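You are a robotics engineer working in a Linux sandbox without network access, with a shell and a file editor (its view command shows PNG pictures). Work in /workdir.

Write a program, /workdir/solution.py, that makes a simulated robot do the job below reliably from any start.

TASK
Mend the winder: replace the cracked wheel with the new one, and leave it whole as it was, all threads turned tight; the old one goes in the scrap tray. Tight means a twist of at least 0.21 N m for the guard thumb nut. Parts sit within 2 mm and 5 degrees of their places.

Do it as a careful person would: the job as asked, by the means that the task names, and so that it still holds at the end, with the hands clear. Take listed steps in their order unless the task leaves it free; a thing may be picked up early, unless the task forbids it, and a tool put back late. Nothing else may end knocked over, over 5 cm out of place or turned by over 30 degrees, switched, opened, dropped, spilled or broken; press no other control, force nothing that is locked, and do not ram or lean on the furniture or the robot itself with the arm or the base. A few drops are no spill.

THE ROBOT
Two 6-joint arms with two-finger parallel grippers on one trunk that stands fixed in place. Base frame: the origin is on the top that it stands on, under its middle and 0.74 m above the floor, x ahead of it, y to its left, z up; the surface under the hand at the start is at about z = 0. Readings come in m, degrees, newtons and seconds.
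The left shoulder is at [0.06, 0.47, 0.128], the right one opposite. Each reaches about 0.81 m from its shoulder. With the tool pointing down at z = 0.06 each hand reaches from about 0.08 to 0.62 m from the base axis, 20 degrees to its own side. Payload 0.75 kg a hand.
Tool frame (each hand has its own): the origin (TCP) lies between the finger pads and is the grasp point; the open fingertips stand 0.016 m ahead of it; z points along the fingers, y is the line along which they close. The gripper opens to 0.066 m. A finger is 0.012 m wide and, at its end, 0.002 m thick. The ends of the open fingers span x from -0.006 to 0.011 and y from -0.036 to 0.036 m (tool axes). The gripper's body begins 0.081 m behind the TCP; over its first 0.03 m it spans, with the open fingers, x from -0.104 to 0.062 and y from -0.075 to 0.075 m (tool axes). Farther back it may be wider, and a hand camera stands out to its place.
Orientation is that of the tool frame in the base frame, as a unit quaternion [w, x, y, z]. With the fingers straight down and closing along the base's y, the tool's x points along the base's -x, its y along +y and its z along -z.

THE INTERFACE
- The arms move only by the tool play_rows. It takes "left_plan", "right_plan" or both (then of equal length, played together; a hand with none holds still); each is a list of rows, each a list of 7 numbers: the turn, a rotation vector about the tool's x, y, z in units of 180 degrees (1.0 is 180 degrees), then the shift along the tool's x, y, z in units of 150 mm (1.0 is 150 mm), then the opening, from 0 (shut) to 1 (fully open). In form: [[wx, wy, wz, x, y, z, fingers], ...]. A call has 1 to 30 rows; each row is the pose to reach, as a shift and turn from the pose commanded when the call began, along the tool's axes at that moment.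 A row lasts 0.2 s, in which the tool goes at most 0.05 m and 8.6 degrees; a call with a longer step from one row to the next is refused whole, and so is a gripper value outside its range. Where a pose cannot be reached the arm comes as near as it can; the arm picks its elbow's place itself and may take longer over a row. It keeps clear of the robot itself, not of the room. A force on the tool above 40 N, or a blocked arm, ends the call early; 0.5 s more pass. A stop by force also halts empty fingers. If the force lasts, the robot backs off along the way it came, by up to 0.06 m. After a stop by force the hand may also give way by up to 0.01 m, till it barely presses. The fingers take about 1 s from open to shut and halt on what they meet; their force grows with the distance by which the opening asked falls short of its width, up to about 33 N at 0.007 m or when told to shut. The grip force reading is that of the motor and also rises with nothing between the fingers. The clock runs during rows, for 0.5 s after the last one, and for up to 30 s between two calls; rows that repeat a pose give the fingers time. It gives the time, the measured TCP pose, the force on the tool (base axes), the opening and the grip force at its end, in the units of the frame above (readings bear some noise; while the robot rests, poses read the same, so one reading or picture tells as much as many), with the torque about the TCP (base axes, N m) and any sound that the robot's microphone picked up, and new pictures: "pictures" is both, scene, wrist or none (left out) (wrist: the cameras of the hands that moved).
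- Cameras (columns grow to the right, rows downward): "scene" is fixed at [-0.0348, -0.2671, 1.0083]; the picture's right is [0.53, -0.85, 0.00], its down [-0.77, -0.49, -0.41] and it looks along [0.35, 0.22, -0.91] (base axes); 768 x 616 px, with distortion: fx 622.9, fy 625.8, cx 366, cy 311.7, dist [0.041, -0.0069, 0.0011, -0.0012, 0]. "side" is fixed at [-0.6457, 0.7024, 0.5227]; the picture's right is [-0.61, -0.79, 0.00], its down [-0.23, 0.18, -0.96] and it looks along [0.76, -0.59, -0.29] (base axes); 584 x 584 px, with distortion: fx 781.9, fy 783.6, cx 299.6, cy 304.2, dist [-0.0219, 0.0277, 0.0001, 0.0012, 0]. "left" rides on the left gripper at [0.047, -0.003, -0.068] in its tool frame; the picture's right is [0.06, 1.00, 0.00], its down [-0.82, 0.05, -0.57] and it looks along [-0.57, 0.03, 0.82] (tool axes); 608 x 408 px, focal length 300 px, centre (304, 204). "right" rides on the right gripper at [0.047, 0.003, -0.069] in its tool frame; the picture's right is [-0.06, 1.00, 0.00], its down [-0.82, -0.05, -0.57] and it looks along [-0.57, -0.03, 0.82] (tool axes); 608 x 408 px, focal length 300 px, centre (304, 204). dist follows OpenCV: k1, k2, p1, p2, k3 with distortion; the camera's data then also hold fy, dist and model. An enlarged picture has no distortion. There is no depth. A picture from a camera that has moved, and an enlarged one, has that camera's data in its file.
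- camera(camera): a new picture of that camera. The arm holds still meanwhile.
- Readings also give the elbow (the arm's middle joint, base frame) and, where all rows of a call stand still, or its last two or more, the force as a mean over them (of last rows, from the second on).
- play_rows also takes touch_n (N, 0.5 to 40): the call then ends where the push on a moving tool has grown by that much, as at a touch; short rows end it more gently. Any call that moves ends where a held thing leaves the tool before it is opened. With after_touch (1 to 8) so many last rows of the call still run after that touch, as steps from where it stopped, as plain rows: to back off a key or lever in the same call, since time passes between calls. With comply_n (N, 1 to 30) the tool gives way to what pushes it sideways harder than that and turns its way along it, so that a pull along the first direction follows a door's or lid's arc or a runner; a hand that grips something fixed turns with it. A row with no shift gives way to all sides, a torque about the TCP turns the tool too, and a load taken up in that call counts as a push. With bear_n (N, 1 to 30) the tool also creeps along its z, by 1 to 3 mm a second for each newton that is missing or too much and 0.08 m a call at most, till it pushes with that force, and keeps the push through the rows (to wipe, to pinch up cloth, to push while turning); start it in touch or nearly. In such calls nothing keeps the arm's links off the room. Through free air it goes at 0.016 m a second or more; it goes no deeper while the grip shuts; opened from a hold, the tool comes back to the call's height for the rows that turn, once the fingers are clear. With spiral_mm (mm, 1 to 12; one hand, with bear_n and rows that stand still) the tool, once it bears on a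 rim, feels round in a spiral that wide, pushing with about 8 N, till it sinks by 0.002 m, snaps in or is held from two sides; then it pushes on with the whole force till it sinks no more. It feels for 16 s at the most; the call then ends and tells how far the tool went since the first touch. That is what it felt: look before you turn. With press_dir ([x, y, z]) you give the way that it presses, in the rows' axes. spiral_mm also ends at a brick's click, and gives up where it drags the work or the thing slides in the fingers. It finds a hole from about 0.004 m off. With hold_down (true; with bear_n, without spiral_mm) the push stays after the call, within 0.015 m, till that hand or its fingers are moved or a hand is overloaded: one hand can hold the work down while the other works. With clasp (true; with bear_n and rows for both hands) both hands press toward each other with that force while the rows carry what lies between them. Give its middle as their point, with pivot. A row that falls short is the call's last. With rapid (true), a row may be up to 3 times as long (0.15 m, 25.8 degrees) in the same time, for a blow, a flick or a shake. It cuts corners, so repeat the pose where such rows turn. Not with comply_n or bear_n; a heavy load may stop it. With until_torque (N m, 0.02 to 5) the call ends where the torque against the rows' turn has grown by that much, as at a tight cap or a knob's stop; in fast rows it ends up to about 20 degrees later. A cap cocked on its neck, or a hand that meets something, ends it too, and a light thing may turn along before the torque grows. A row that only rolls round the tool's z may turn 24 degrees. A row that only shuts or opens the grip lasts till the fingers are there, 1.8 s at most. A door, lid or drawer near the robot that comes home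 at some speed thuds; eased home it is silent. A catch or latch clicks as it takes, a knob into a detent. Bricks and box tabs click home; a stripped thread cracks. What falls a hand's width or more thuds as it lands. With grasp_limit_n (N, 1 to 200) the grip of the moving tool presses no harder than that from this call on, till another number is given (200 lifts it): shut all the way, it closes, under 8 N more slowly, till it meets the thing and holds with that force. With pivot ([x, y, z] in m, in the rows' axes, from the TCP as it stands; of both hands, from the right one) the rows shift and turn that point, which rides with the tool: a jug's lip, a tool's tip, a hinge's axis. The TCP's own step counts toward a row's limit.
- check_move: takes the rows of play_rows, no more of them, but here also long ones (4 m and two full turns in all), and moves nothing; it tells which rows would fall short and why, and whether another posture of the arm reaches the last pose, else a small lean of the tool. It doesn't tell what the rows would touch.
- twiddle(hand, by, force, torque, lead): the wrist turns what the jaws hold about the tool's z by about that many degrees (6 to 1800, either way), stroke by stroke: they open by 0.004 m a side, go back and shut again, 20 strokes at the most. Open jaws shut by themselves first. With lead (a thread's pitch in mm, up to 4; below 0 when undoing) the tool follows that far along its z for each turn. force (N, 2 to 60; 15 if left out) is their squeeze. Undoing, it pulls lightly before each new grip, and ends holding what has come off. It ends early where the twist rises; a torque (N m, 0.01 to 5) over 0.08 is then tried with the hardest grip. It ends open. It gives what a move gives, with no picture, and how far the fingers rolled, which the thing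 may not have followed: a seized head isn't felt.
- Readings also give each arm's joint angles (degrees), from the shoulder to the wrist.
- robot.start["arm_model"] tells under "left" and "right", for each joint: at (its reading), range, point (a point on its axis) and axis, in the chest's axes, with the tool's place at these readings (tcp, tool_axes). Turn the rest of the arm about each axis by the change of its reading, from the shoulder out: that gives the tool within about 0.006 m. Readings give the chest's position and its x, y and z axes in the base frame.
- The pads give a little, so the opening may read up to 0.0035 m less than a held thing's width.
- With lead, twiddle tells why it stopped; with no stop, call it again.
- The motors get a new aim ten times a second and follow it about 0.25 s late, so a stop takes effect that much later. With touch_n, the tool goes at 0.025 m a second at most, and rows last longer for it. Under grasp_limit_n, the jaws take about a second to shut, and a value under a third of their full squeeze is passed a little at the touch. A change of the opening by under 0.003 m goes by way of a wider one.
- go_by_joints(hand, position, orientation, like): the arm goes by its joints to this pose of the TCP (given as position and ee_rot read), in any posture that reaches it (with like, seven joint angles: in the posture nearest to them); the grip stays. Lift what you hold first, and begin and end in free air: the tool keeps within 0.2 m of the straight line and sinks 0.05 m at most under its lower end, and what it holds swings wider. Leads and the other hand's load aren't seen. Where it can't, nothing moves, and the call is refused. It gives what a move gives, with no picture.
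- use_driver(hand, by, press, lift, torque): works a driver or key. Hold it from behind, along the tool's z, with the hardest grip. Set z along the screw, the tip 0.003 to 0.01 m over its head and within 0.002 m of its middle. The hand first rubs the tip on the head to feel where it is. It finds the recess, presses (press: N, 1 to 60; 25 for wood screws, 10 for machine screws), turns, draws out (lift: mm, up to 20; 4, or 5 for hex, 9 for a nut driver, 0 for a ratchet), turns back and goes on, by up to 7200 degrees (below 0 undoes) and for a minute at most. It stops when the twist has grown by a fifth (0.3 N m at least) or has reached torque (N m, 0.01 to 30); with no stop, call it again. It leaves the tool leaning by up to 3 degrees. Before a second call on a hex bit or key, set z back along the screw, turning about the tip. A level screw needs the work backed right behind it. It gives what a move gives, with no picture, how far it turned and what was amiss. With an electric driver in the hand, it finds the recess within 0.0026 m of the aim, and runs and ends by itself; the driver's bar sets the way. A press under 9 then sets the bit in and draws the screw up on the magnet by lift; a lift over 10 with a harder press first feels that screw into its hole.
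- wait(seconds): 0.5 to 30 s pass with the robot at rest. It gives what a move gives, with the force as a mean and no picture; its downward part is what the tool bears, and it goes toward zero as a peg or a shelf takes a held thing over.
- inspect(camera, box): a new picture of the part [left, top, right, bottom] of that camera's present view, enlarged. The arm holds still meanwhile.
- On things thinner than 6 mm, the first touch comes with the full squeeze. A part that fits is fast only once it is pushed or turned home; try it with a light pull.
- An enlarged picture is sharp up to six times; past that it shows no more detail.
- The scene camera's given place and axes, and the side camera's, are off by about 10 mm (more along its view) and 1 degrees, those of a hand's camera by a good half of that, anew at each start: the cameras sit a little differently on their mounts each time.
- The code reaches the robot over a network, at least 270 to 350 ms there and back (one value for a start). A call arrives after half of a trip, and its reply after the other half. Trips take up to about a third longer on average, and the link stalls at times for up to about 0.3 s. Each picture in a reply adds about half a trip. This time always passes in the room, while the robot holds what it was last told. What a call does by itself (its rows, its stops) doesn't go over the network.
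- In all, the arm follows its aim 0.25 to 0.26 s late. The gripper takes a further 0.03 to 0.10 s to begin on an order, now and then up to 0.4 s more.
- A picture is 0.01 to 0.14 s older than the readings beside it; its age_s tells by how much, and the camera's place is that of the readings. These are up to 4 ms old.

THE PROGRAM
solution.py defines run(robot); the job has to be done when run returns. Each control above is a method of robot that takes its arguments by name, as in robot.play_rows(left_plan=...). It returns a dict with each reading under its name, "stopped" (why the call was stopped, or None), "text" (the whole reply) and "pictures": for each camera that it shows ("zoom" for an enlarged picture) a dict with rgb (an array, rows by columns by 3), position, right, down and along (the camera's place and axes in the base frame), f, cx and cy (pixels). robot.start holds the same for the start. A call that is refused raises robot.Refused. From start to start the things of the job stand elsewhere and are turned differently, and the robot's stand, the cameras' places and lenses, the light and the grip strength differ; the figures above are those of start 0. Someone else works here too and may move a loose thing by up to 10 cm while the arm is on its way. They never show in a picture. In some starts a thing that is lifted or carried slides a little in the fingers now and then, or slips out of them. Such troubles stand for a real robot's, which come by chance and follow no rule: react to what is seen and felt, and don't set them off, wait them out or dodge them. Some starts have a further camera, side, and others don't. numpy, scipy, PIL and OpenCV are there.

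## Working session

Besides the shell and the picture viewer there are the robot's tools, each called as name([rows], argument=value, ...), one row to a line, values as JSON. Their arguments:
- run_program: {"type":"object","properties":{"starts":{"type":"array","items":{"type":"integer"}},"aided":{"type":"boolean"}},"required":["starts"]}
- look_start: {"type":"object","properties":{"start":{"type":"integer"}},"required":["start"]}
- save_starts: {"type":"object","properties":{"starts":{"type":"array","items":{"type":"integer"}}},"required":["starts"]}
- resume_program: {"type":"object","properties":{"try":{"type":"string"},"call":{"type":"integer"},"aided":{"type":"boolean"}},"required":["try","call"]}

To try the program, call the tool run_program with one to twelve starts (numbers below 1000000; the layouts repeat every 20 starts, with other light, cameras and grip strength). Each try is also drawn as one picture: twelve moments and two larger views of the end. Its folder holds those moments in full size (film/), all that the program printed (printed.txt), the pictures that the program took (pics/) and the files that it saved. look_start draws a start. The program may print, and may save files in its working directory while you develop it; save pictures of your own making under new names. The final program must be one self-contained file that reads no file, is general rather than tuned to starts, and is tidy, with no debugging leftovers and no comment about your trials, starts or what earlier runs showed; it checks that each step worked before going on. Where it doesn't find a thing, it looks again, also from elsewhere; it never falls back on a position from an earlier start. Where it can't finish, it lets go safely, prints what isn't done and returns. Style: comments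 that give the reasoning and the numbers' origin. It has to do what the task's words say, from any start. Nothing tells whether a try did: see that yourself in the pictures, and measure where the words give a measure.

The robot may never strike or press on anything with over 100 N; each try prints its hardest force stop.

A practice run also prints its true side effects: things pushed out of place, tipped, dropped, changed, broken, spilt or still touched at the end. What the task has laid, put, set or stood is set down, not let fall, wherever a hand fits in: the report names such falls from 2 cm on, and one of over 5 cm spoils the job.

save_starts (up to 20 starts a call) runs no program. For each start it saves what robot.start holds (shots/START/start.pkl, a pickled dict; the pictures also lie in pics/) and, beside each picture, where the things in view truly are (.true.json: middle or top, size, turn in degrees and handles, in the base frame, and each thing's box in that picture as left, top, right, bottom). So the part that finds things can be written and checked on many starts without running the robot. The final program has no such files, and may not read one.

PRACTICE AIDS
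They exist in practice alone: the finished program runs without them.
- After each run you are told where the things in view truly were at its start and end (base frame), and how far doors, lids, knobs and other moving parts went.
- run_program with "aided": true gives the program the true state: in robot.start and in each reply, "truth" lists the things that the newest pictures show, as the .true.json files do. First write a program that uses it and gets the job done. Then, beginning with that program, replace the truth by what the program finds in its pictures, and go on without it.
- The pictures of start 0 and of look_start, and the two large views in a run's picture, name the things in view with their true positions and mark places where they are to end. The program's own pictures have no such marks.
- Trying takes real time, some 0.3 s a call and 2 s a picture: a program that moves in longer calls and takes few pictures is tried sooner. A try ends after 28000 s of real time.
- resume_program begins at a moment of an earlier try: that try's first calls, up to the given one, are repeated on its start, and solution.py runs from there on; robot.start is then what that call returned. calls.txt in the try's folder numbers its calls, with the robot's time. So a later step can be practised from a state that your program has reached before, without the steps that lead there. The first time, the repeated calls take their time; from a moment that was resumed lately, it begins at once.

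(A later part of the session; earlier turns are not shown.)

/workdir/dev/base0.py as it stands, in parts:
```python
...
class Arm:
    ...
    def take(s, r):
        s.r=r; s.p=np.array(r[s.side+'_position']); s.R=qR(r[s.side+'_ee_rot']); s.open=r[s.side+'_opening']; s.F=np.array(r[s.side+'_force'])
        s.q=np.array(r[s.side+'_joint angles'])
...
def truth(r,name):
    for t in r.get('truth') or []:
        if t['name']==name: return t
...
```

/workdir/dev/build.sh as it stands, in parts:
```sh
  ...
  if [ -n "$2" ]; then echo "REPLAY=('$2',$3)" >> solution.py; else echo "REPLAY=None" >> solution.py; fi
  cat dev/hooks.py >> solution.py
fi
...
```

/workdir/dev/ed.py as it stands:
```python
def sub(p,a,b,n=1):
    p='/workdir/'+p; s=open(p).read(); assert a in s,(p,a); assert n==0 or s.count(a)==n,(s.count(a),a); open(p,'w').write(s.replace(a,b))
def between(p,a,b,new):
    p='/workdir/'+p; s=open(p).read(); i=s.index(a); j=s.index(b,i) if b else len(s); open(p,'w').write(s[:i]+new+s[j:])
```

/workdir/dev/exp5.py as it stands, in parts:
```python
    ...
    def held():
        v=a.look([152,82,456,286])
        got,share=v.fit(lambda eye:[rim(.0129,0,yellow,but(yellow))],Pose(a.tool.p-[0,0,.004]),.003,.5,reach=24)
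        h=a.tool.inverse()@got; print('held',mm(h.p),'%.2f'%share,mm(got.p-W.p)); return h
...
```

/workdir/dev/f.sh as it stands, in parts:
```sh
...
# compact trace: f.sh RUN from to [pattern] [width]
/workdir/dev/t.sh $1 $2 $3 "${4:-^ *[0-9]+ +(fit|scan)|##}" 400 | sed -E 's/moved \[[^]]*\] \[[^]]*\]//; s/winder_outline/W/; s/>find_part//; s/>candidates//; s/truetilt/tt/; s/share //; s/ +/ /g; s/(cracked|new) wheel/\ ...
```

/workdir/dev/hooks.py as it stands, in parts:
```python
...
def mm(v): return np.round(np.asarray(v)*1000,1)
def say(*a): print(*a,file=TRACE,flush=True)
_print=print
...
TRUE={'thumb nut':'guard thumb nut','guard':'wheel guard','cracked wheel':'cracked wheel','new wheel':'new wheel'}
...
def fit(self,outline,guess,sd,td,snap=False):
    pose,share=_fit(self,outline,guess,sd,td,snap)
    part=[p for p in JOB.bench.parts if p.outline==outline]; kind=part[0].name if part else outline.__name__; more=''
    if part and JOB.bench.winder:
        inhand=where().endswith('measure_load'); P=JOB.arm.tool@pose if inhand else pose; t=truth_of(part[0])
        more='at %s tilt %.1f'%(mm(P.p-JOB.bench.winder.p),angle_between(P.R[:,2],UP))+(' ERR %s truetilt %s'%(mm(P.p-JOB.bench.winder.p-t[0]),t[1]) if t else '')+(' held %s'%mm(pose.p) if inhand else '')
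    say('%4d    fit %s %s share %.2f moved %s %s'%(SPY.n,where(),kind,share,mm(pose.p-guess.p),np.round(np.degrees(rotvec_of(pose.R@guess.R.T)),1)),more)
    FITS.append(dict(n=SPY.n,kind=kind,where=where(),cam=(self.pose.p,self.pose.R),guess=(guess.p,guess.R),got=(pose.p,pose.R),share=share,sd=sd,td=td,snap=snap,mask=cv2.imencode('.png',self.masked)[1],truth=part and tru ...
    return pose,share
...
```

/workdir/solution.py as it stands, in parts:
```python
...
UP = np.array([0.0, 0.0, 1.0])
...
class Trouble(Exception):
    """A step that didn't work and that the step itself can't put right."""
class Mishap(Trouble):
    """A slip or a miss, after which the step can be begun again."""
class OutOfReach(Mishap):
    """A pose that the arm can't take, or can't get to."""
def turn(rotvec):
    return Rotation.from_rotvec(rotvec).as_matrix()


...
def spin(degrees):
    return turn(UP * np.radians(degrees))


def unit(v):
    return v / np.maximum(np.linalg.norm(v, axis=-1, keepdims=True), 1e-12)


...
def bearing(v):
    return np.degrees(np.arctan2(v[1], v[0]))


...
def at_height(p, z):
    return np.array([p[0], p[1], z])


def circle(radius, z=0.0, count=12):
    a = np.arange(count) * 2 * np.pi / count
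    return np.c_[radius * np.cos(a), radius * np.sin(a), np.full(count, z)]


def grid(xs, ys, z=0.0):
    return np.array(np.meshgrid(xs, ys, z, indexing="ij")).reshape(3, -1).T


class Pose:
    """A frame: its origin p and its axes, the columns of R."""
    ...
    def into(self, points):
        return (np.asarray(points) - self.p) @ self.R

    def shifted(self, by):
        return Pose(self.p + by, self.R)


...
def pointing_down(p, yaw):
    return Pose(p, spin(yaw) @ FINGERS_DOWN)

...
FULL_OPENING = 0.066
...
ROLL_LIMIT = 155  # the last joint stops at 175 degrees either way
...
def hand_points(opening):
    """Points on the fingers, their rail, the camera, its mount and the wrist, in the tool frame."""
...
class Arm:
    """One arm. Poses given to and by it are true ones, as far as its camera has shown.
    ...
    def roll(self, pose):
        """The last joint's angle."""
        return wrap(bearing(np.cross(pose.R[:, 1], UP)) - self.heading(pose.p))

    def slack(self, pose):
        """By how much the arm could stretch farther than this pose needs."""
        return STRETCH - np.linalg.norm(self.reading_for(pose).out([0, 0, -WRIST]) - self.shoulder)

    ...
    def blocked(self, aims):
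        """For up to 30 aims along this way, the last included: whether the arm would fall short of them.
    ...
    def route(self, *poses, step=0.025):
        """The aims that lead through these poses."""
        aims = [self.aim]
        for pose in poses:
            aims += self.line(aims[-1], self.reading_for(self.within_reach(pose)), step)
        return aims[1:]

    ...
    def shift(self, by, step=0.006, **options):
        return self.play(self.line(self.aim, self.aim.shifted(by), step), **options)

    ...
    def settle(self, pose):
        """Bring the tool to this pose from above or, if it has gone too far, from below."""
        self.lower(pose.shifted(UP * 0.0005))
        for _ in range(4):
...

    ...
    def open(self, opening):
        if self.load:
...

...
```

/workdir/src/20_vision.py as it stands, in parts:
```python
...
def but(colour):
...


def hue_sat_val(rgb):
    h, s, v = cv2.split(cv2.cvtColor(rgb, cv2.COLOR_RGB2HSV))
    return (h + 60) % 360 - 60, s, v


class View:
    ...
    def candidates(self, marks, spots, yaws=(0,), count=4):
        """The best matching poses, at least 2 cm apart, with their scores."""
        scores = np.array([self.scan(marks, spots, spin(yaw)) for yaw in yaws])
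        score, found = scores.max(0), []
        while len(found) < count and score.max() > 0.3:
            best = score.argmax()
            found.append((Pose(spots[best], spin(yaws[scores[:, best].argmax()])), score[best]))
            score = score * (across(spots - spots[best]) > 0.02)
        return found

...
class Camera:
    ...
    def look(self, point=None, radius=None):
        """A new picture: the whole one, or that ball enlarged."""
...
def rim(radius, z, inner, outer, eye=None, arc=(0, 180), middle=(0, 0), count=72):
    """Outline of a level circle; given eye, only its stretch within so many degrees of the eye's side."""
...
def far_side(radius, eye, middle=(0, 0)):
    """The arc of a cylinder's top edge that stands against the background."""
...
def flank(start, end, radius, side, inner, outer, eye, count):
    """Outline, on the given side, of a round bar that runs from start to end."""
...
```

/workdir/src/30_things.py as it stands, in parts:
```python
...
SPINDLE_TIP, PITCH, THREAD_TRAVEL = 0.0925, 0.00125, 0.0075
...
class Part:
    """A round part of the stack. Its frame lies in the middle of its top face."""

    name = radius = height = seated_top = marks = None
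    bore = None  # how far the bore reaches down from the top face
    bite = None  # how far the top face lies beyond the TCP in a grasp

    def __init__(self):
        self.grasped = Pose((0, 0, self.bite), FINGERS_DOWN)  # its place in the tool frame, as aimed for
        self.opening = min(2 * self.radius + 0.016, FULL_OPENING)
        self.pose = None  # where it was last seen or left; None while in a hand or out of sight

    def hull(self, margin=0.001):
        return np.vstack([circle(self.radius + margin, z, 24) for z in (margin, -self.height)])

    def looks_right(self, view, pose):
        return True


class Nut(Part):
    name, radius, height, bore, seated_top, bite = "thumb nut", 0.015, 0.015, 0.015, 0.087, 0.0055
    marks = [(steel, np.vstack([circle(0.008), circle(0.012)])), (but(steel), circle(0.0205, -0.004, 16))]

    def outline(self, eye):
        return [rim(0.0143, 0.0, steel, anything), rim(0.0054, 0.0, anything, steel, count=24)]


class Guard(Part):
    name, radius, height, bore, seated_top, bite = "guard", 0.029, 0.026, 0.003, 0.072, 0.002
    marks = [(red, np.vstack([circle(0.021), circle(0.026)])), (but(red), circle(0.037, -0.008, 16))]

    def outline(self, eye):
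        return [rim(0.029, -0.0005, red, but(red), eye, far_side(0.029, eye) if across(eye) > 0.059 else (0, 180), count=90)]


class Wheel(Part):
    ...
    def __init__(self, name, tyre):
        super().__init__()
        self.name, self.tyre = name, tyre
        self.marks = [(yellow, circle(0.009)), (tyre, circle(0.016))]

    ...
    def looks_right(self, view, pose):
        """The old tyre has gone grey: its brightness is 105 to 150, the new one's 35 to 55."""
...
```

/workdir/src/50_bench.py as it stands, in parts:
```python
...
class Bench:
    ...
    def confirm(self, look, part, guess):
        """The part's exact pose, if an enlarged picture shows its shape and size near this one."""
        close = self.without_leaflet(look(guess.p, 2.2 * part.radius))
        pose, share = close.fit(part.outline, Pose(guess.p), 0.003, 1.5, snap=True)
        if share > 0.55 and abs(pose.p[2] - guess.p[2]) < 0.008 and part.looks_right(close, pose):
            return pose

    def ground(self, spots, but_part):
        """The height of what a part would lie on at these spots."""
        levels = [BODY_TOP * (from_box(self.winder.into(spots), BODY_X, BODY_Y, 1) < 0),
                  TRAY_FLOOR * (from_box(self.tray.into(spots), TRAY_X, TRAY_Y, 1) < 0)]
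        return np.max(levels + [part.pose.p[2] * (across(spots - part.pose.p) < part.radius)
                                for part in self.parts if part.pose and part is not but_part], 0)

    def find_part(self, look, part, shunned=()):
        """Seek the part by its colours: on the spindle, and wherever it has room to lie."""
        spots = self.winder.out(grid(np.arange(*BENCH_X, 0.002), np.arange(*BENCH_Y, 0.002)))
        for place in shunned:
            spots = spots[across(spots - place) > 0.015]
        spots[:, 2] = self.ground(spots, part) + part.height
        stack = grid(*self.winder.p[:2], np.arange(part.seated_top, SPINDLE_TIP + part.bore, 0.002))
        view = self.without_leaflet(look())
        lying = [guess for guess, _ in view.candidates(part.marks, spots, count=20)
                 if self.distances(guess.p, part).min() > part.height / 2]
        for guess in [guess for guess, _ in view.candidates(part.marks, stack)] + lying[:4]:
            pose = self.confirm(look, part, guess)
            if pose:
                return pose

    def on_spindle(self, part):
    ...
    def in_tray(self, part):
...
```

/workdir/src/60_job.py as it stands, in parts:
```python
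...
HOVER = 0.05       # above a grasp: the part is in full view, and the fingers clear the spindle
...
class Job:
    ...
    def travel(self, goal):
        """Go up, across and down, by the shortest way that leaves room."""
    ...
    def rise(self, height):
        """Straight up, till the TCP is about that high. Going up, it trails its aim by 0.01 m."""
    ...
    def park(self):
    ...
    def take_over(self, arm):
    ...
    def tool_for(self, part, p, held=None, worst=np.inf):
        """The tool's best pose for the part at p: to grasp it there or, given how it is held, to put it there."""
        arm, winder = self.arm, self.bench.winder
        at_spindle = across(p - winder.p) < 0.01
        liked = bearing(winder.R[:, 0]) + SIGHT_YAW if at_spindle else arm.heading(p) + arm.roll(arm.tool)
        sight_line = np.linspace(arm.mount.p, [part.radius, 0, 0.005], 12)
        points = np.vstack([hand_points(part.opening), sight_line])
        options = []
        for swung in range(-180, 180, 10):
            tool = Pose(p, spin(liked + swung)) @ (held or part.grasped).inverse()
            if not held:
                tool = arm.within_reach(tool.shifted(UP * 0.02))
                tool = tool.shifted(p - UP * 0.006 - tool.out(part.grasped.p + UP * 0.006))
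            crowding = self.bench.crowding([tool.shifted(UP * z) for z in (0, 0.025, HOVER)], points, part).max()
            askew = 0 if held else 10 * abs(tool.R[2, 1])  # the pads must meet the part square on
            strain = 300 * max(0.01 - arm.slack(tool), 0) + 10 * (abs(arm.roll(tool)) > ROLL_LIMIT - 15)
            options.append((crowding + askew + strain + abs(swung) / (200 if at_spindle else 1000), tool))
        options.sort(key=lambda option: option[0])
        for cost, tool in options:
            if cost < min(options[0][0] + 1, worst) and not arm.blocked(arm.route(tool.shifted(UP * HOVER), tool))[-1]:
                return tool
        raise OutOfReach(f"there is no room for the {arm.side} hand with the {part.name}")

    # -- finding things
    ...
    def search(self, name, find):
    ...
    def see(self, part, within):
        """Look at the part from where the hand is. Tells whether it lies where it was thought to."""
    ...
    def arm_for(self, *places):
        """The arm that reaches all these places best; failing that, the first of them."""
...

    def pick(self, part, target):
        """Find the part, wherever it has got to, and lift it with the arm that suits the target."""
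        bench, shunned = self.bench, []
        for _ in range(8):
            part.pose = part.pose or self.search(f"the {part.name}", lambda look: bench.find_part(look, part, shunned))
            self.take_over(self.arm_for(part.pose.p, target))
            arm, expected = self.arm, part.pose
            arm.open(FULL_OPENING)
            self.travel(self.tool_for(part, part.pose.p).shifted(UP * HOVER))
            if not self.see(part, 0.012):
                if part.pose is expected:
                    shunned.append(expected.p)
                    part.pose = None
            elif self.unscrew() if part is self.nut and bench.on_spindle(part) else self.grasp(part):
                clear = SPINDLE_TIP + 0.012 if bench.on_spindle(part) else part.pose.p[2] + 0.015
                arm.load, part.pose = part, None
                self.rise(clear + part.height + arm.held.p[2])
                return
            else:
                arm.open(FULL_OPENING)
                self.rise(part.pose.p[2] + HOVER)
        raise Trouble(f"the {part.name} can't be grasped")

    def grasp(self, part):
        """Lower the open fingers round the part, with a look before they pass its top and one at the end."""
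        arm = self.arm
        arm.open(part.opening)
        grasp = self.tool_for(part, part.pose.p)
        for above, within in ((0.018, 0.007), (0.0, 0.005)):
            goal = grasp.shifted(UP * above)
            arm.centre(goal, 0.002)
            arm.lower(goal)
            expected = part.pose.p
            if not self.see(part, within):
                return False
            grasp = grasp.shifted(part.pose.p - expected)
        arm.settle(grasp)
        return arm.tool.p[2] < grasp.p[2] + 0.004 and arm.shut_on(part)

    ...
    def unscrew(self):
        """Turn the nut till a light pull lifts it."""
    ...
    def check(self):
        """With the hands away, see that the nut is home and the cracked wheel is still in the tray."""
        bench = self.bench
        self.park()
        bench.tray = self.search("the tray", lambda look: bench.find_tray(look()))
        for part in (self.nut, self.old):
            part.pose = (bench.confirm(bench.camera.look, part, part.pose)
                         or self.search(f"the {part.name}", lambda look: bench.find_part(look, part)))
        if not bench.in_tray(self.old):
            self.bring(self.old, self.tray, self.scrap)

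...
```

```bash
cd /workdir && cat > /tmp/e5.py <<'E'
import sys; sys.path.insert(0,'/workdir/dev')
from ed import *
sub('src/20_vision.py','''def hue_sat_val(''','''def either(one, other):
    return lambda h, s, v: np.maximum(one(h, s, v), other(h, s, v))


def hue_sat_val(''')
sub('src/30_things.py','''    name = radius = height = seated_top = marks = None
''','''    name = radius = height = seated_top = colour = marks = None
    yaws, turn_doubt = (0,), 1.5  # how it may be turned, as far as that shows
''')
sub('src/30_things.py','''    marks = [(steel, np.vstack''','''    colour = staticmethod(steel)
    marks = [(steel, np.vstack''')
sub('src/30_things.py','''    marks = [(red, np.vstack''','''    colour = staticmethod(red)
    marks = [(red, np.vstack''')
sub('src/30_things.py',"self.name, self.tyre = name, tyre\n","self.name, self.tyre, self.colour = name, tyre, tyre\n")
open('/workdir/src/30_things.py','a').write('''

class OnRim(Part):
    """A part that has fallen and stands on its rim. Its frame lies on top of the rim, with x along its axis."""

    yaws, turn_doubt, bite = range(0, 180, 20), (0.5, 0.5, 10), 0.0

    def __init__(self, part):
        self.part, self.name, self.radius, self.height = part, part.name, part.radius, 2 * part.radius
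        self.face = Pose((part.height / 2, 0, -part.radius), turn([0, np.pi / 2, 0]))  # the part's own frame
        self.marks = [(part.colour, circle(0.3 * part.height, -0.002)),
                      (but(part.colour), circle(1.2 * part.radius + 0.005, -part.radius, 16))]
        super().__init__()

    def outline(self, eye):
        part, eye = self.part, self.face.into(eye)
        colours, sideways = (part.colour, anything), np.cross(UP, eye)
        stretches = [flank((0, 0, -0.002), (0, 0, 0.002 - part.height), part.radius, side, *colours, eye, 10)
                     for side in (sideways, -sideways)]
        far = far_side(part.radius, eye)
        for z, out in ((0, UP), (-part.height, -UP)):
            points, along, outward, *_ = rim(part.radius - 0.0005, z, *colours, eye, far if (eye - z * UP) @ out > 0 else (0, far[0]))
            stretches.append((points, along, outward + out, *colours))
        return [(self.face.out(p), t @ self.face.R.T, n @ self.face.R.T, *colours) for p, t, n, *_ in stretches]
''')
between('src/50_bench.py','        pose, share = close.fit(part.outline','    def ground(','''        pose, share = max((close.fit(part.outline, Pose(guess.p, spin(yaw)), 0.003, part.turn_doubt, snap=True)
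                           for yaw in part.yaws), key=lambda fitted: fitted[1])
        if share > 0.55 and abs(pose.p[2] - guess.p[2]) < 0.008 and part.looks_right(close, pose):
            return pose

''')
sub('src/50_bench.py','''        stack = grid(*self.winder.p[:2], np.arange(part.seated_top, SPINDLE_TIP + part.bore, 0.002))
''','''        stack = grid(*self.winder.p[:2], np.arange(part.seated_top, SPINDLE_TIP + part.bore, 0.002) if part.bore else [])
''')
sub('src/20_vision.py',"while len(found) < count and score.max() > 0.3:","while len(found) < count and np.any(score > 0.3):")
sub('src/60_job.py','''        options.sort(key=lambda option: option[0])
        for cost, tool in options:
            if cost < min(options[0][0] + 1, worst) and not arm.blocked(arm.route(tool.shifted(UP * HOVER), tool))[-1]:
                return tool
        raise OutOfReach(f"there is no room for the {arm.side} hand with the {part.name}")
''','''        return self.best_of(options, worst)

    def best_of(self, options, worst=np.inf):
        """Of these costs and poses, the cheapest pose that the arm can take."""
        arm = self.arm
        options = sorted(((cost + 300 * max(0.01 - arm.slack(tool), 0) + 10 * (abs(arm.roll(tool)) > ROLL_LIMIT - 15), tool)
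                          for cost, tool in options), key=lambda option: option[0])
        for cost, tool in options:
            if cost < min(options[0][0] + 1, worst) and not arm.blocked(arm.route(tool.shifted(UP * HOVER), tool))[-1]:
                return tool
        raise OutOfReach(f"there is no room for the {arm.side} hand")
''')
sub('src/60_job.py','''            strain = 300 * max(0.01 - arm.slack(tool), 0) + 10 * (abs(arm.roll(tool)) > ROLL_LIMIT - 15)
            options.append((crowding + askew + strain + abs(swung)''','''            options.append((crowding + askew + abs(swung)''')
between('src/60_job.py','    def pick(self','    def grasp(','''    def locate(self, part, shunned=()):
        """Find the part, wherever it has got to. Gives the part or, if it stands on its rim, that shape of it."""
        def find(look):
            for shape in (part, OnRim(part)):
                shape.pose = self.bench.find_part(look, shape, shunned)
                if shape.pose:
                    return shape
        return self.search(f"the {part.name}", find)

    def pick(self, part, target):
        """Lift the part, with the arm that suits the target."""
        bench, shunned = self.bench, []
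        for _ in range(8):
            shape = part if part.pose else self.locate(part, shunned)
            self.take_over(self.arm_for(shape.pose.p, target))
            arm, expected = self.arm, shape.pose
            arm.open(FULL_OPENING)
            self.travel(self.tool_for(shape, shape.pose.p).shifted(UP * HOVER))
            if not self.see(shape, 0.012):
                if shape.pose is expected:
                    shunned.append(expected.p)
                    part.pose = None
            elif shape is not part:
                self.topple(shape)
            elif self.unscrew() if part is self.nut and bench.on_spindle(part) else self.grasp(part):
                clear = SPINDLE_TIP + 0.012 if bench.on_spindle(part) else part.pose.p[2] + 0.015
                arm.load, part.pose = part, None
                self.rise(clear + part.height + arm.held.p[2])
                return
            else:
                arm.open(FULL_OPENING)
                self.rise(part.pose.p[2] + HOVER)
        raise Trouble(f"the {part.name} can't be grasped")

    def topple(self, shape):
        """Lay a part that stands on its rim flat, with a push of the fingertips just under its top."""
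        arm, bench, part = self.arm, self.bench, shape.part
        gap, options = 0.006, []  # so far open, the two tips push it squarely
        for way in (shape.pose.R[:, 0], -shape.pose.R[:, 0]):
            lying = Pose(shape.pose.p + way * (part.radius + part.height / 2) + UP * (part.height - shape.height))
            for yaw in (bearing(way), bearing(-way)):
                start = pointing_down(shape.pose.p - way * (part.height / 2 + 0.015) + UP * 0.007, yaw)
                crowding = bench.crowding([start, start.shifted(way * 0.03)], hand_points(gap)).max()
                options.append((crowding + bench.crowding([lying], part.hull())[0], start))
        start = self.best_of(options)
        way, expected = unit(at_height(shape.pose.p - start.p, 0)), shape.pose.p
        self.travel(start.shifted(UP * 0.03))
        if self.see(shape, 0.012):
            arm.open(gap)
            arm.settle(start.shifted(shape.pose.p - expected))
            arm.shift(way * (0.018 + part.height) + UP * 0.012)  # the edge rises as it tips, and must not be held down
            self.rise(expected[2] + HOVER)
            arm.open(FULL_OPENING)

''')
sub('src/60_job.py','''        for part in (self.nut, self.old):
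            part.pose = (bench.confirm(bench.camera.look, part, part.pose)
                         or self.search(f"the {part.name}", lambda look: bench.find_part(look, part)))
        if not bench.in_tray(self.old):
''','''        for part in (self.nut, self.old):
            part.pose = bench.confirm(bench.camera.look, part, part.pose) or self.locate(part).pose
        if not bench.in_tray(self.old):
''')
# hooks
sub('dev/hooks.py',"part=[p for p in JOB.bench.parts if p.outline==outline]; kind=part[0].name if part else outline.__name__; more=''","part=[p for p in JOB.bench.parts if p.outline==outline]; kind=part[0].name if part else outline.__name__; more=''\n    if isinstance(getattr(outline,'__self__',None),OnRim):\n        kind='rim '+outline.__self__.name; t=SPY.truth.get(TRUE[outline.__self__.name]); more='yaw %.0f err %s true %s %s'%(bearing(pose.R[:,0]),mm(pose.p-UP*outline.__self__.radius-JOB.bench.winder.p-np.array(t['centre'])+SPY.spindle),t['yaw'],t['tilt']) if t else ''")
E
python3 /tmp/e5.py
cat > dev/drop.py <<'E'

# practice only: drop parts on purpose, to try the recovery
RNG=np.random.default_rng(int(time.time()*1000)%2**31); DROPS=dict(n=0,due=None,load=None,told=0); P_DROP=0.6; MAXD=7; USE_TRUTH=True
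def play(self,aims,_p=Arm.play,**o):
    if self.load is not DROPS['load']:
        DROPS['load']=self.load; DROPS['due']=int(RNG.integers(3,40)) if self.load and DROPS['n']<MAXD and RNG.random()<P_DROP else None
    if self.load and DROPS['due'] is not None and not o:
        k=DROPS['due']
        if k<len(aims):
            if k: _p(self,aims[:k])
            part=self.load; DROPS.update(n=DROPS['n']+1,due=None,load=None,at=mm(self.tool.p-JOB.bench.winder.p).round())
            self.grip=min((2*part.radius+0.004)/FULL_OPENING,1); _p(self,(aims[k:k+2]*2)[:2] if 0 else aims[k:k+2]); self.grip=0; _p(self,[self.aim]); self.load=None
            raise Mishap('dropped')
        DROPS['due']-=len(aims)
    return _p(self,aims,**o)
Arm.play=play
def locate(self,part,shunned=(),_l=Job.locate):
    self.bench.camera.look(); t=SPY.truth.get(TRUE[part.name]); fresh=t and t['n']>=SPY.n
    if not t: return _l(self,part,shunned)
    _print('FELL' if DROPS['told']<DROPS['n'] else ' now',part.name,DROPS.get('at'),'->',mm(np.array(t['centre'])-SPY.spindle).round(),'tilt',t['tilt'],'' if fresh else 'stale'); DROPS['told']=DROPS['n']
    if t['centre'][2]<-0.05: raise SystemExit
    if USE_TRUTH and t['tilt']>8 and fresh:
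        arm=self.arm or self.arms[0]; c=np.array(t['centre'])-SPY.spindle+self.bench.winder.p; rim=OnRim(part)
        self.park(); self.bench.camera.look(); self.bench.camera.look(c,2.2*part.radius); self.take_over(self.arm_for(c)); arm=self.arm; arm.open(FULL_OPENING)
        for dy in (-60,0,60):
            with suppress(OutOfReach):
                self.travel(self.tool_for(rim,c+UP*part.radius).shifted(UP*HOVER)); r=arm.roll(arm.read)
                if dy: self.travel(Pose(arm.tool.p+UP*0.03,spin(dy if abs(r+dy)<150 else -2*dy)@arm.tool.R))
                arm.look(); arm.look(c,2.2*part.radius)
        if abs(t['tilt']-90)>8: raise SystemExit
        rim.pose=Pose(c+UP*part.radius,spin(t['yaw']+90)); see=self.see
        self.see=lambda s,w: self.bench.confirm(arm.look,s,s.pose) or True
        self.topple(rim); self.see=see
        return locate(self,part,shunned)
    return _l(self,part,shunned)
Job.locate=locate
sys.setrecursionlimit(60+len(traceback.extract_stack())+100)
_print0=print
def print(*a,**k):
    if str(a[0]).startswith(('dropped','the nut bears')): return say('##',*a)
    _print0(*a,**k)
E
sed -i '/setrecursionlimit/d' dev/drop.py; sed -i 's/^def locate(self,part,shunned=(),_l=Job.locate):/def locate(self,part,shunned=(),_l=Job.locate):\n    DROPS["loc"]=DROPS.get("loc",0)+1\n    if DROPS["loc"]>16: raise SystemExit/' dev/drop.py
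dev/build.sh dev; cat dev/drop.py >> solution.py; python3 -m py_compile solution.py
```

```text
(no output)
```

run_program(starts=[100,101,102,103,105,106,109,110,111,113], aided=true)

```text
start 100: the program ran to its end; ended at 374 s after 282 calls; force stops 0; side effects: bw worn was dropped, not set down; picture: runs/024_start100/film.png
truly, at the start (base frame, m): new wheel middle [0.298, 0.292, 0.007], turned 17.0 degrees; wheel guard middle [0.295, 0.08, 0.059], turned -90.0 degrees; guard thumb nut middle [0.295, 0.08, 0.079], turned -90.0 degrees; scrap tray top [0.275, -0.16, 0.004], turned -90.0 degrees; scrap tray middle [0.275, -0.16, 0.013], turned -90.0 degrees; leaflet middle [0.547, 0.097, 0.133], turned -87.0 degrees
truly, at the end (base frame, m): new wheel middle [0.298, 0.292, 0.007], turned 17.0 degrees; wheel guard middle [0.175, 0.171, 0.013], turned -179.0 degrees; guard thumb nut middle [0.186, 0.08, 0.008], turned -30.0 degrees; cracked wheel middle [0.222, 0.04, 0.007], turned -62.0 degrees; scrap tray top [0.275, -0.16, 0.004], turned -90.0 degrees; scrap tray middle [0.275, -0.16, 0.013], turned -90.0 degrees; leaflet middle [0.547, 0.097, 0.133], turned -87.0 degrees; flask cup middle [0.615, -0.46, 0.232], turned -90.0 degrees; vacuum flask middle [0.615, -0.46, 0.127], turned -90.0 degrees
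the cracked wheel slipped out of the fingers; trying again
FELL cracked wheel [-1.  1. 85.] -> [ 0.  0. 58.] tilt 0 
the cracked wheel slipped out of the fingers; trying again
FELL cracked wheel [-1.  1. 95.] -> [ 0.  0. 58.] tilt 0 
the cracked wheel slipped out of the fingers; trying again
FELL cracked wheel [-43. -27. 132.] -> [-73. -40.   7.] tilt 180 
real s 245

start 101: the program ran to its end; ended at 789 s after 606 calls; force stops 0; side effects: none; picture: runs/024_start101/film.png
truly, at the start (base frame, m): new wheel middle [0.414, 0.244, 0.007], turned 178.0 degrees; wheel guard middle [0.295, -0.02, 0.059], turned -90.0 degrees; guard thumb nut middle [0.295, -0.02, 0.079], turned -90.0 degrees; scrap tray top [0.275, -0.26, 0.004], turned -90.0 degrees; leaflet middle [0.473, -0.075, 0.133], turned -84.0 degrees; scrap tray middle [0.275, -0.26, 0.013], turned -90.0 degrees
truly, at the end (base frame, m): new wheel middle [0.295, -0.02, 0.058], turned 148.0 degrees; wheel guard middle [0.053, -0.22, 0.013], turned 96.0 degrees; guard thumb nut middle [0.183, -0.051, 0.008], turned 130.0 degrees; cracked wheel middle [0.27, -0.261, 0.011], turned -66.0 degrees; scrap tray top [0.272, -0.262, 0.004], turned -90.0 degrees; scrap tray middle [0.272, -0.262, 0.013], turned -90.0 degrees; leaflet middle [0.473, -0.075, 0.133], turned -84.0 degrees; calculator middle [0.565, 0.52, 0.01], turned -100.0 degrees
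the thumb nut slipped out of the fingers; trying again
FELL thumb nut [-88. -24.  92.] -> [-86. -28.   8.] tilt 0 
the thumb nut slipped out of the fingers; trying again
FELL thumb nut [-88. -34.  74.] -> [-91. -39.   8.] tilt 0 
the cracked wheel slipped out of the fingers; trying again
FELL cracked wheel [ -1.  -2. 118.] -> [ 12. -56.  66.] tilt 90 
 now cracked wheel [ -1.  -2. 118.] -> [ 27. -42.  53.] tilt 0 
the cracked wheel slipped out of the fingers; trying again
FELL cracked wheel [ -46. -246.  123.] -> [ -43. -248.   11.] tilt 0 
the cracked wheel slipped out of the fingers; trying again
FELL cracked wheel [ -50. -247.  123.] -> [ -47. -251.   11.] tilt 0 
the cracked wheel slipped out of the fingers; trying again
FELL cracked wheel [ -50. -252.   65.] -> [ -48. -255.   11.] tilt 0 
the guard slipped out of the fingers; trying again
FELL guard [-61. -68. 141.] -> [-242. -200.   13.] tilt 180 
real s 471

start 102: the program ran to its end; ended at 590 s after 379 calls; force stops 1, the hardest at 55 N; side effects: none; picture: runs/024_start102/film.png
truly, at the start (base frame, m): new wheel middle [0.213, 0.273, 0.007], turned 100.0 degrees; wheel guard middle [0.195, 0.08, 0.059], turned -90.0 degrees; guard thumb nut middle [0.195, 0.08, 0.079], turned -90.0 degrees; scrap tray top [0.175, -0.16, 0.004], turned -90.0 degrees; flask cup middle [0.515, -0.46, 0.232], turned -90.0 degrees; vacuum flask middle [0.515, -0.46, 0.127], turned -90.0 degrees; leaflet middle [0.463, 0.128, 0.133], turned -86.0 degrees; calculator middle [0.465, 0.62, 0.01], turned -100.0 degrees
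truly, at the end (base frame, m): new wheel middle [0.213, 0.273, 0.007], turned 100.0 degrees; wheel guard middle [0.195, 0.08, 0.059], turned -90.0 degrees; guard thumb nut middle [0.24, 0.139, 0.054], turned -130.0 degrees; scrap tray top [0.175, -0.16, 0.004], turned -90.0 degrees; flask cup middle [0.515, -0.46, 0.232], turned -90.0 degrees; vacuum flask middle [0.515, -0.46, 0.127], turned -90.0 degrees; calculator middle [0.465, 0.62, 0.01], turned -100.0 degrees; scrap tray middle [0.175, -0.16, 0.013], turned -90.0 degrees; leaflet middle [0.463, 0.128, 0.133], turned -86.0 degrees
the thumb nut slipped out of the fingers; trying again
FELL thumb nut [  3.   5. 138.] -> [45. 59. 54.] tilt 0 
the left arm met something on its way; trying again
 now thumb nut [  3.   5. 138.] -> [45. 59. 54.] tilt 0 
 now thumb nut [  3.   5. 138.] -> [45. 59. 54.] tilt 0 
 now thumb nut [  3.   5. 138.] -> [45. 59. 54.] tilt 0 
 now thumb nut [  3.   5. 138.] -> [45. 59. 54.] tilt 0 
stopped, as the thumb nut can't be grasped. Not done: unscrew the thumb nut; take off the guard; put the cracked wheel in the tray; fit the new wheel; fit the guard; screw the nut on tight; look it all over
real s 558

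start 103: the program ran to its end; ended at 266 s after 168 calls; force stops 0; side effects: none; picture: runs/024_start103/film.png
truly, at the start (base frame, m): new wheel middle [0.318, 0.226, 0.007], turned 122.0 degrees; wheel guard middle [0.245, 0.08, 0.059], turned -90.0 degrees; guard thumb nut middle [0.245, 0.08, 0.079], turned -90.0 degrees; scrap tray top [0.225, -0.16, 0.004], turned -90.0 degrees; leaflet middle [0.499, 0.126, 0.133], turned -81.0 degrees; scrap tray middle [0.225, -0.16, 0.013], turned -90.0 degrees; calculator middle [0.515, 0.62, 0.01], turned -100.0 degrees
truly, at the end (base frame, m): new wheel middle [0.318, 0.226, 0.007], turned 122.0 degrees; wheel guard middle [0.245, 0.08, 0.059], turned -90.0 degrees; guard thumb nut middle [0.099, 0.143, 0.008], turned 143.0 degrees; scrap tray top [0.225, -0.16, 0.004], turned -90.0 degrees; flask cup middle [0.565, -0.46, 0.232], turned -90.0 degrees; scrap tray middle [0.225, -0.16, 0.013], turned -90.0 degrees; vacuum flask middle [0.565, -0.46, 0.127], turned -90.0 degrees; leaflet middle [0.499, 0.126, 0.133], turned -81.0 degrees
the thumb nut slipped out of the fingers; trying again
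FELL thumb nut [-97.  28.  90.] -> [-113.   38.   15.] tilt 90 
 now thumb nut [-97.  28.  90.] -> [-146.   63.    8.] tilt 180 
real s 186

start 105: the program ran to its end; ended at 307 s after 209 calls; force stops 0; side effects: bw worn was dropped, not set down; picture: runs/024_start105/film.png
truly, at the start (base frame, m): new wheel middle [0.158, 0.1, 0.007], turned 173.0 degrees; wheel guard middle [0.295, 0.03, 0.059], turned -90.0 degrees; guard thumb nut middle [0.295, 0.03, 0.079], turned -90.0 degrees; scrap tray top [0.275, -0.21, 0.004], turned -90.0 degrees; scrap tray middle [0.275, -0.21, 0.013], turned -90.0 degrees; leaflet middle [0.513, -0.011, 0.133], turned -76.0 degrees
truly, at the end (base frame, m): new wheel middle [0.158, 0.1, 0.007], turned 173.0 degrees; wheel guard middle [0.184, 0.179, 0.013], turned -115.0 degrees; guard thumb nut middle [0.196, 0.029, 0.008], turned -47.0 degrees; cracked wheel middle [0.227, -0.056, 0.007], turned -72.0 degrees; scrap tray top [0.275, -0.21, 0.004], turned -90.0 degrees; scrap tray middle [0.275, -0.21, 0.013], turned -90.0 degrees; leaflet middle [0.513, -0.011, 0.133], turned -76.0 degrees; calculator middle [0.565, 0.57, 0.01], turned -100.0 degrees
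the cracked wheel slipped out of the fingers; trying again
FELL cracked wheel [-88. -62.  96.] -> [-68. -86.   7.] tilt 180 
real s 213

start 106: the program ran to its end; ended at 325 s after 234 calls; force stops 0; side effects: none; picture: runs/024_start106/film.png
truly, at the start (base frame, m): new wheel middle [0.317, -0.029, 0.007], turned -109.0 degrees; wheel guard middle [0.195, 0.03, 0.059], turned -90.0 degrees; guard thumb nut middle [0.195, 0.03, 0.079], turned -90.0 degrees; scrap tray top [0.175, -0.21, 0.004], turned -90.0 degrees; scrap tray middle [0.175, -0.21, 0.013], turned -90.0 degrees; leaflet middle [0.475, 0.009, 0.133], turned -89.0 degrees; flask cup middle [0.515, -0.51, 0.232], turned -90.0 degrees; vacuum flask middle [0.515, -0.51, 0.127], turned -90.0 degrees
truly, at the end (base frame, m): new wheel middle [0.317, -0.029, 0.007], turned -109.0 degrees; wheel guard middle [0.085, 0.079, 0.013], turned -36.0 degrees; guard thumb nut middle [0.308, 0.108, 0.008], turned 108.0 degrees; cracked wheel middle [0.195, 0.03, 0.058], turned -90.0 degrees; scrap tray top [0.175, -0.21, 0.004], turned -90.0 degrees; flask cup middle [0.515, -0.51, 0.232], turned -90.0 degrees; vacuum flask middle [0.515, -0.51, 0.127], turned -90.0 degrees; scrap tray middle [0.175, -0.21, 0.013], turned -90.0 degrees; leaflet middle [0.475, 0.009, 0.133], turned -89.0 degrees
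the thumb nut slipped out of the fingers; trying again
FELL thumb nut [105.  75.  95.] -> [107.  76.   8.] tilt 0 
the thumb nut slipped out of the fingers; trying again
FELL thumb nut [105.  80.  48.] -> [101.  81.   8.] tilt 0 
the guard slipped out of the fingers; trying again
FELL guard [-56.  51. 122.] -> [-110.   49.   13.] tilt 180 
real s 219

start 109: the program ran to its end; ended at 393 s after 297 calls; force stops 0; side effects: none; picture: runs/024_start109/film.png
truly, at the start (base frame, m): new wheel middle [0.32, 0.324, 0.007], turned -133.0 degrees; wheel guard middle [0.245, 0.08, 0.059], turned -90.0 degrees; guard thumb nut middle [0.245, 0.08, 0.079], turned -90.0 degrees; scrap tray top [0.225, -0.16, 0.004], turned -90.0 degrees; flask cup middle [0.565, -0.46, 0.232], turned -90.0 degrees; vacuum flask middle [0.565, -0.46, 0.127], turned -90.0 degrees; leaflet middle [0.473, 0.049, 0.133], turned -101.0 degrees
truly, at the end (base frame, m): new wheel middle [0.32, 0.324, 0.007], turned -133.0 degrees; wheel guard middle [0.245, 0.09, 0.075], turned -81.0 degrees; guard thumb nut middle [0.144, 0.079, 0.008], turned 126.0 degrees; cracked wheel middle [0.245, 0.08, 0.058], turned -90.0 degrees; scrap tray top [0.225, -0.16, 0.004], turned -90.0 degrees; leaflet middle [0.473, 0.049, 0.133], turned -101.0 degrees; flask cup middle [0.565, -0.46, 0.232], turned -90.0 degrees; scrap tray middle [0.225, -0.16, 0.013], turned -90.0 degrees; vacuum flask middle [0.565, -0.46, 0.127], turned -90.0 degrees
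the thumb nut slipped out of the fingers; trying again
FELL thumb nut [-79.   0.  98.] -> [-79.   0.   8.] tilt 0 
the thumb nut slipped out of the fingers; trying again
FELL thumb nut [-100.   -1.   44.] -> [-102.   -4.    8.] tilt 0 
the thumb nut slipped out of the fingers; trying again
FELL thumb nut [-98.   0.  53.] -> [-100.   -2.    8.] tilt 0 
the thumb nut slipped out of the fingers; trying again
FELL thumb nut [-99.   1.  50.] -> [-100.    0.    8.] tilt 0 
the guard slipped out of the fingers; trying again
FELL guard [ -2.   3. 112.] -> [ 0. 10. 75.] tilt 42 
real s 274

start 110: the program ran to its end; ended at 479 s after 339 calls; force stops 1, the hardest at 40 N; side effects: none; picture: runs/024_start110/film.png
truly, at the start (base frame, m): new wheel middle [0.151, -0.029, 0.007], turned 154.0 degrees; wheel guard middle [0.245, 0.03, 0.059], turned -90.0 degrees; guard thumb nut middle [0.245, 0.03, 0.079], turned -90.0 degrees; scrap tray top [0.225, -0.21, 0.004], turned -90.0 degrees; scrap tray middle [0.225, -0.21, 0.013], turned -90.0 degrees; leaflet middle [0.504, -0.057, 0.133], turned -91.0 degrees; flask cup middle [0.565, -0.51, 0.232], turned -90.0 degrees; vacuum flask middle [0.565, -0.51, 0.127], turned -90.0 degrees
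truly, at the end (base frame, m): new wheel middle [0.151, -0.029, 0.007], turned 154.0 degrees; wheel guard middle [0.133, 0.179, 0.013], turned -149.0 degrees; guard thumb nut middle [0.145, 0.089, 0.008], turned 130.0 degrees; cracked wheel middle [0.242, -0.016, 0.062], turned 71.0 degrees; scrap tray top [0.225, -0.21, 0.004], turned -90.0 degrees; scrap tray middle [0.225, -0.21, 0.013], turned -90.0 degrees; leaflet middle [0.504, -0.057, 0.133], turned -91.0 degrees; calculator middle [0.515, 0.57, 0.01], turned -100.0 degrees
the thumb nut slipped out of the fingers; trying again
FELL thumb nut [ -3.   4. 145.] -> [-25.  28.  61.] tilt 90 
 now thumb nut [ -3.   4. 145.] -> [-39.  46.  54.] tilt 0 
the cracked wheel slipped out of the fingers; trying again
FELL cracked wheel [  0.  -6. 119.] -> [ -3. -46.  62.] tilt 148 
real s 354

start 111: the program ran to its end; ended at 886 s after 757 calls; force stops 0; side effects: none; picture: runs/024_start111/film.png
truly, at the start (base frame, m): new wheel middle [0.234, 0.3, 0.007], turned -132.0 degrees; wheel guard middle [0.245, -0.02, 0.059], turned -90.0 degrees; guard thumb nut middle [0.245, -0.02, 0.079], turned -90.0 degrees; scrap tray top [0.225, -0.26, 0.004], turned -90.0 degrees; scrap tray middle [0.225, -0.26, 0.013], turned -90.0 degrees; leaflet middle [0.512, 0.096, 0.133], turned -95.0 degrees
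truly, at the end (base frame, m): new wheel middle [0.07, 0.02, 0.02], turned 20.0 degrees; wheel guard middle [0.337, -0.158, 0.013], turned -130.0 degrees; guard thumb nut middle [0.144, -0.069, 0.008], turned -12.0 degrees; cracked wheel middle [0.227, -0.259, 0.011], turned -63.0 degrees; scrap tray top [0.225, -0.26, 0.004], turned -90.0 degrees; flask cup middle [0.565, -0.56, 0.232], turned -90.0 degrees; scrap tray middle [0.225, -0.26, 0.013], turned -90.0 degrees; vacuum flask middle [0.565, -0.56, 0.127], turned -90.0 degrees; calculator middle [0.515, 0.52, 0.01], turned -100.0 degrees
the thumb nut slipped out of the fingers; trying again
FELL thumb nut [-99. -49.  48.] -> [-98. -50.   8.] tilt 0 
the thumb nut slipped out of the fingers; trying again
FELL thumb nut [-99. -48.  47.] -> [-99. -48.   8.] tilt 0 
the new wheel slipped out of the fingers; trying again
FELL new wheel [ -2.   1. 131.] -> [-175.   40.   20.] tilt 90 
there is no room for the left hand; trying again
 now new wheel [ -2.   1. 131.] -> [-175.   40.   20.] tilt 90 
there is no room for the left hand; trying again
 now new wheel [ -2.   1. 131.] -> [-175.   40.   20.] tilt 90 
there is no room for the left hand; trying again
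 now new wheel [ -2.   1. 131.] -> [-175.   40.   20.] tilt 90 
there is no room for the left hand; trying again
 now new wheel [ -2.   1. 131.] -> [-175.   40.   20.] tilt 90 
there is no room for the left hand; trying again
 now new wheel [ -2.   1. 131.] -> [-175.   40.   20.] tilt 90 
there is no room for the left hand; trying again
 now new wheel [ -2.   1. 131.] -> [-175.   40.   20.] tilt 90 
there is no room for the left hand; trying again
 now new wheel [ -2.   1. 131.] -> [-175.   40.   20.] tilt 90 
there is no room for the left hand; trying again
 now new wheel [ -2.   1. 131.] -> [-175.   40.   20.] tilt 90 
there is no room for the left hand; trying again
 now new wheel [ -2.   1. 131.] -> [-175.   40.   20.] tilt 90 
there is no room for the left hand; trying again
 now new wheel [ -2.   1. 131.] -> [-175.   40.   20.] tilt 90 
there is no room for the left hand; trying again
stopped, as the new wheel doesn't get to its place. Not done: fit the new wheel; fit the guard; screw the nut on tight; look it all over
real s 527

start 113: the program ran to its end; ended at 188 s after 126 calls; force stops 0; side effects: none; picture: runs/024_start113/film.png
truly, at the start (base frame, m): new wheel middle [0.182, 0.314, 0.007], turned 111.0 degrees; wheel guard middle [0.195, 0.03, 0.059], turned -90.0 degrees; guard thumb nut middle [0.195, 0.03, 0.079], turned -90.0 degrees; scrap tray top [0.175, -0.21, 0.004], turned -90.0 degrees; leaflet middle [0.404, 0.014, 0.133], turned -79.0 degrees; scrap tray middle [0.175, -0.21, 0.013], turned -90.0 degrees; calculator middle [0.465, 0.57, 0.01], turned -100.0 degrees
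truly, at the end (base frame, m): new wheel middle [0.182, 0.314, 0.007], turned 111.0 degrees; wheel guard middle [0.195, 0.031, 0.059], turned -90.0 degrees; guard thumb nut middle [0.169, 0.069, 0.054], turned 179.0 degrees; cracked wheel middle [0.195, 0.03, 0.058], turned -90.0 degrees; scrap tray top [0.175, -0.21, 0.004], turned -90.0 degrees; leaflet middle [0.404, 0.014, 0.133], turned -79.0 degrees; flask cup middle [0.515, -0.51, 0.232], turned -90.0 degrees; scrap tray middle [0.175, -0.21, 0.013], turned -90.0 degrees; vacuum flask middle [0.515, -0.51, 0.127], turned -90.0 degrees
the thumb nut slipped out of the fingers; trying again
FELL thumb nut [ -8.  13. 137.] -> [-26.  39.  54.] tilt 180 
real s 129
```

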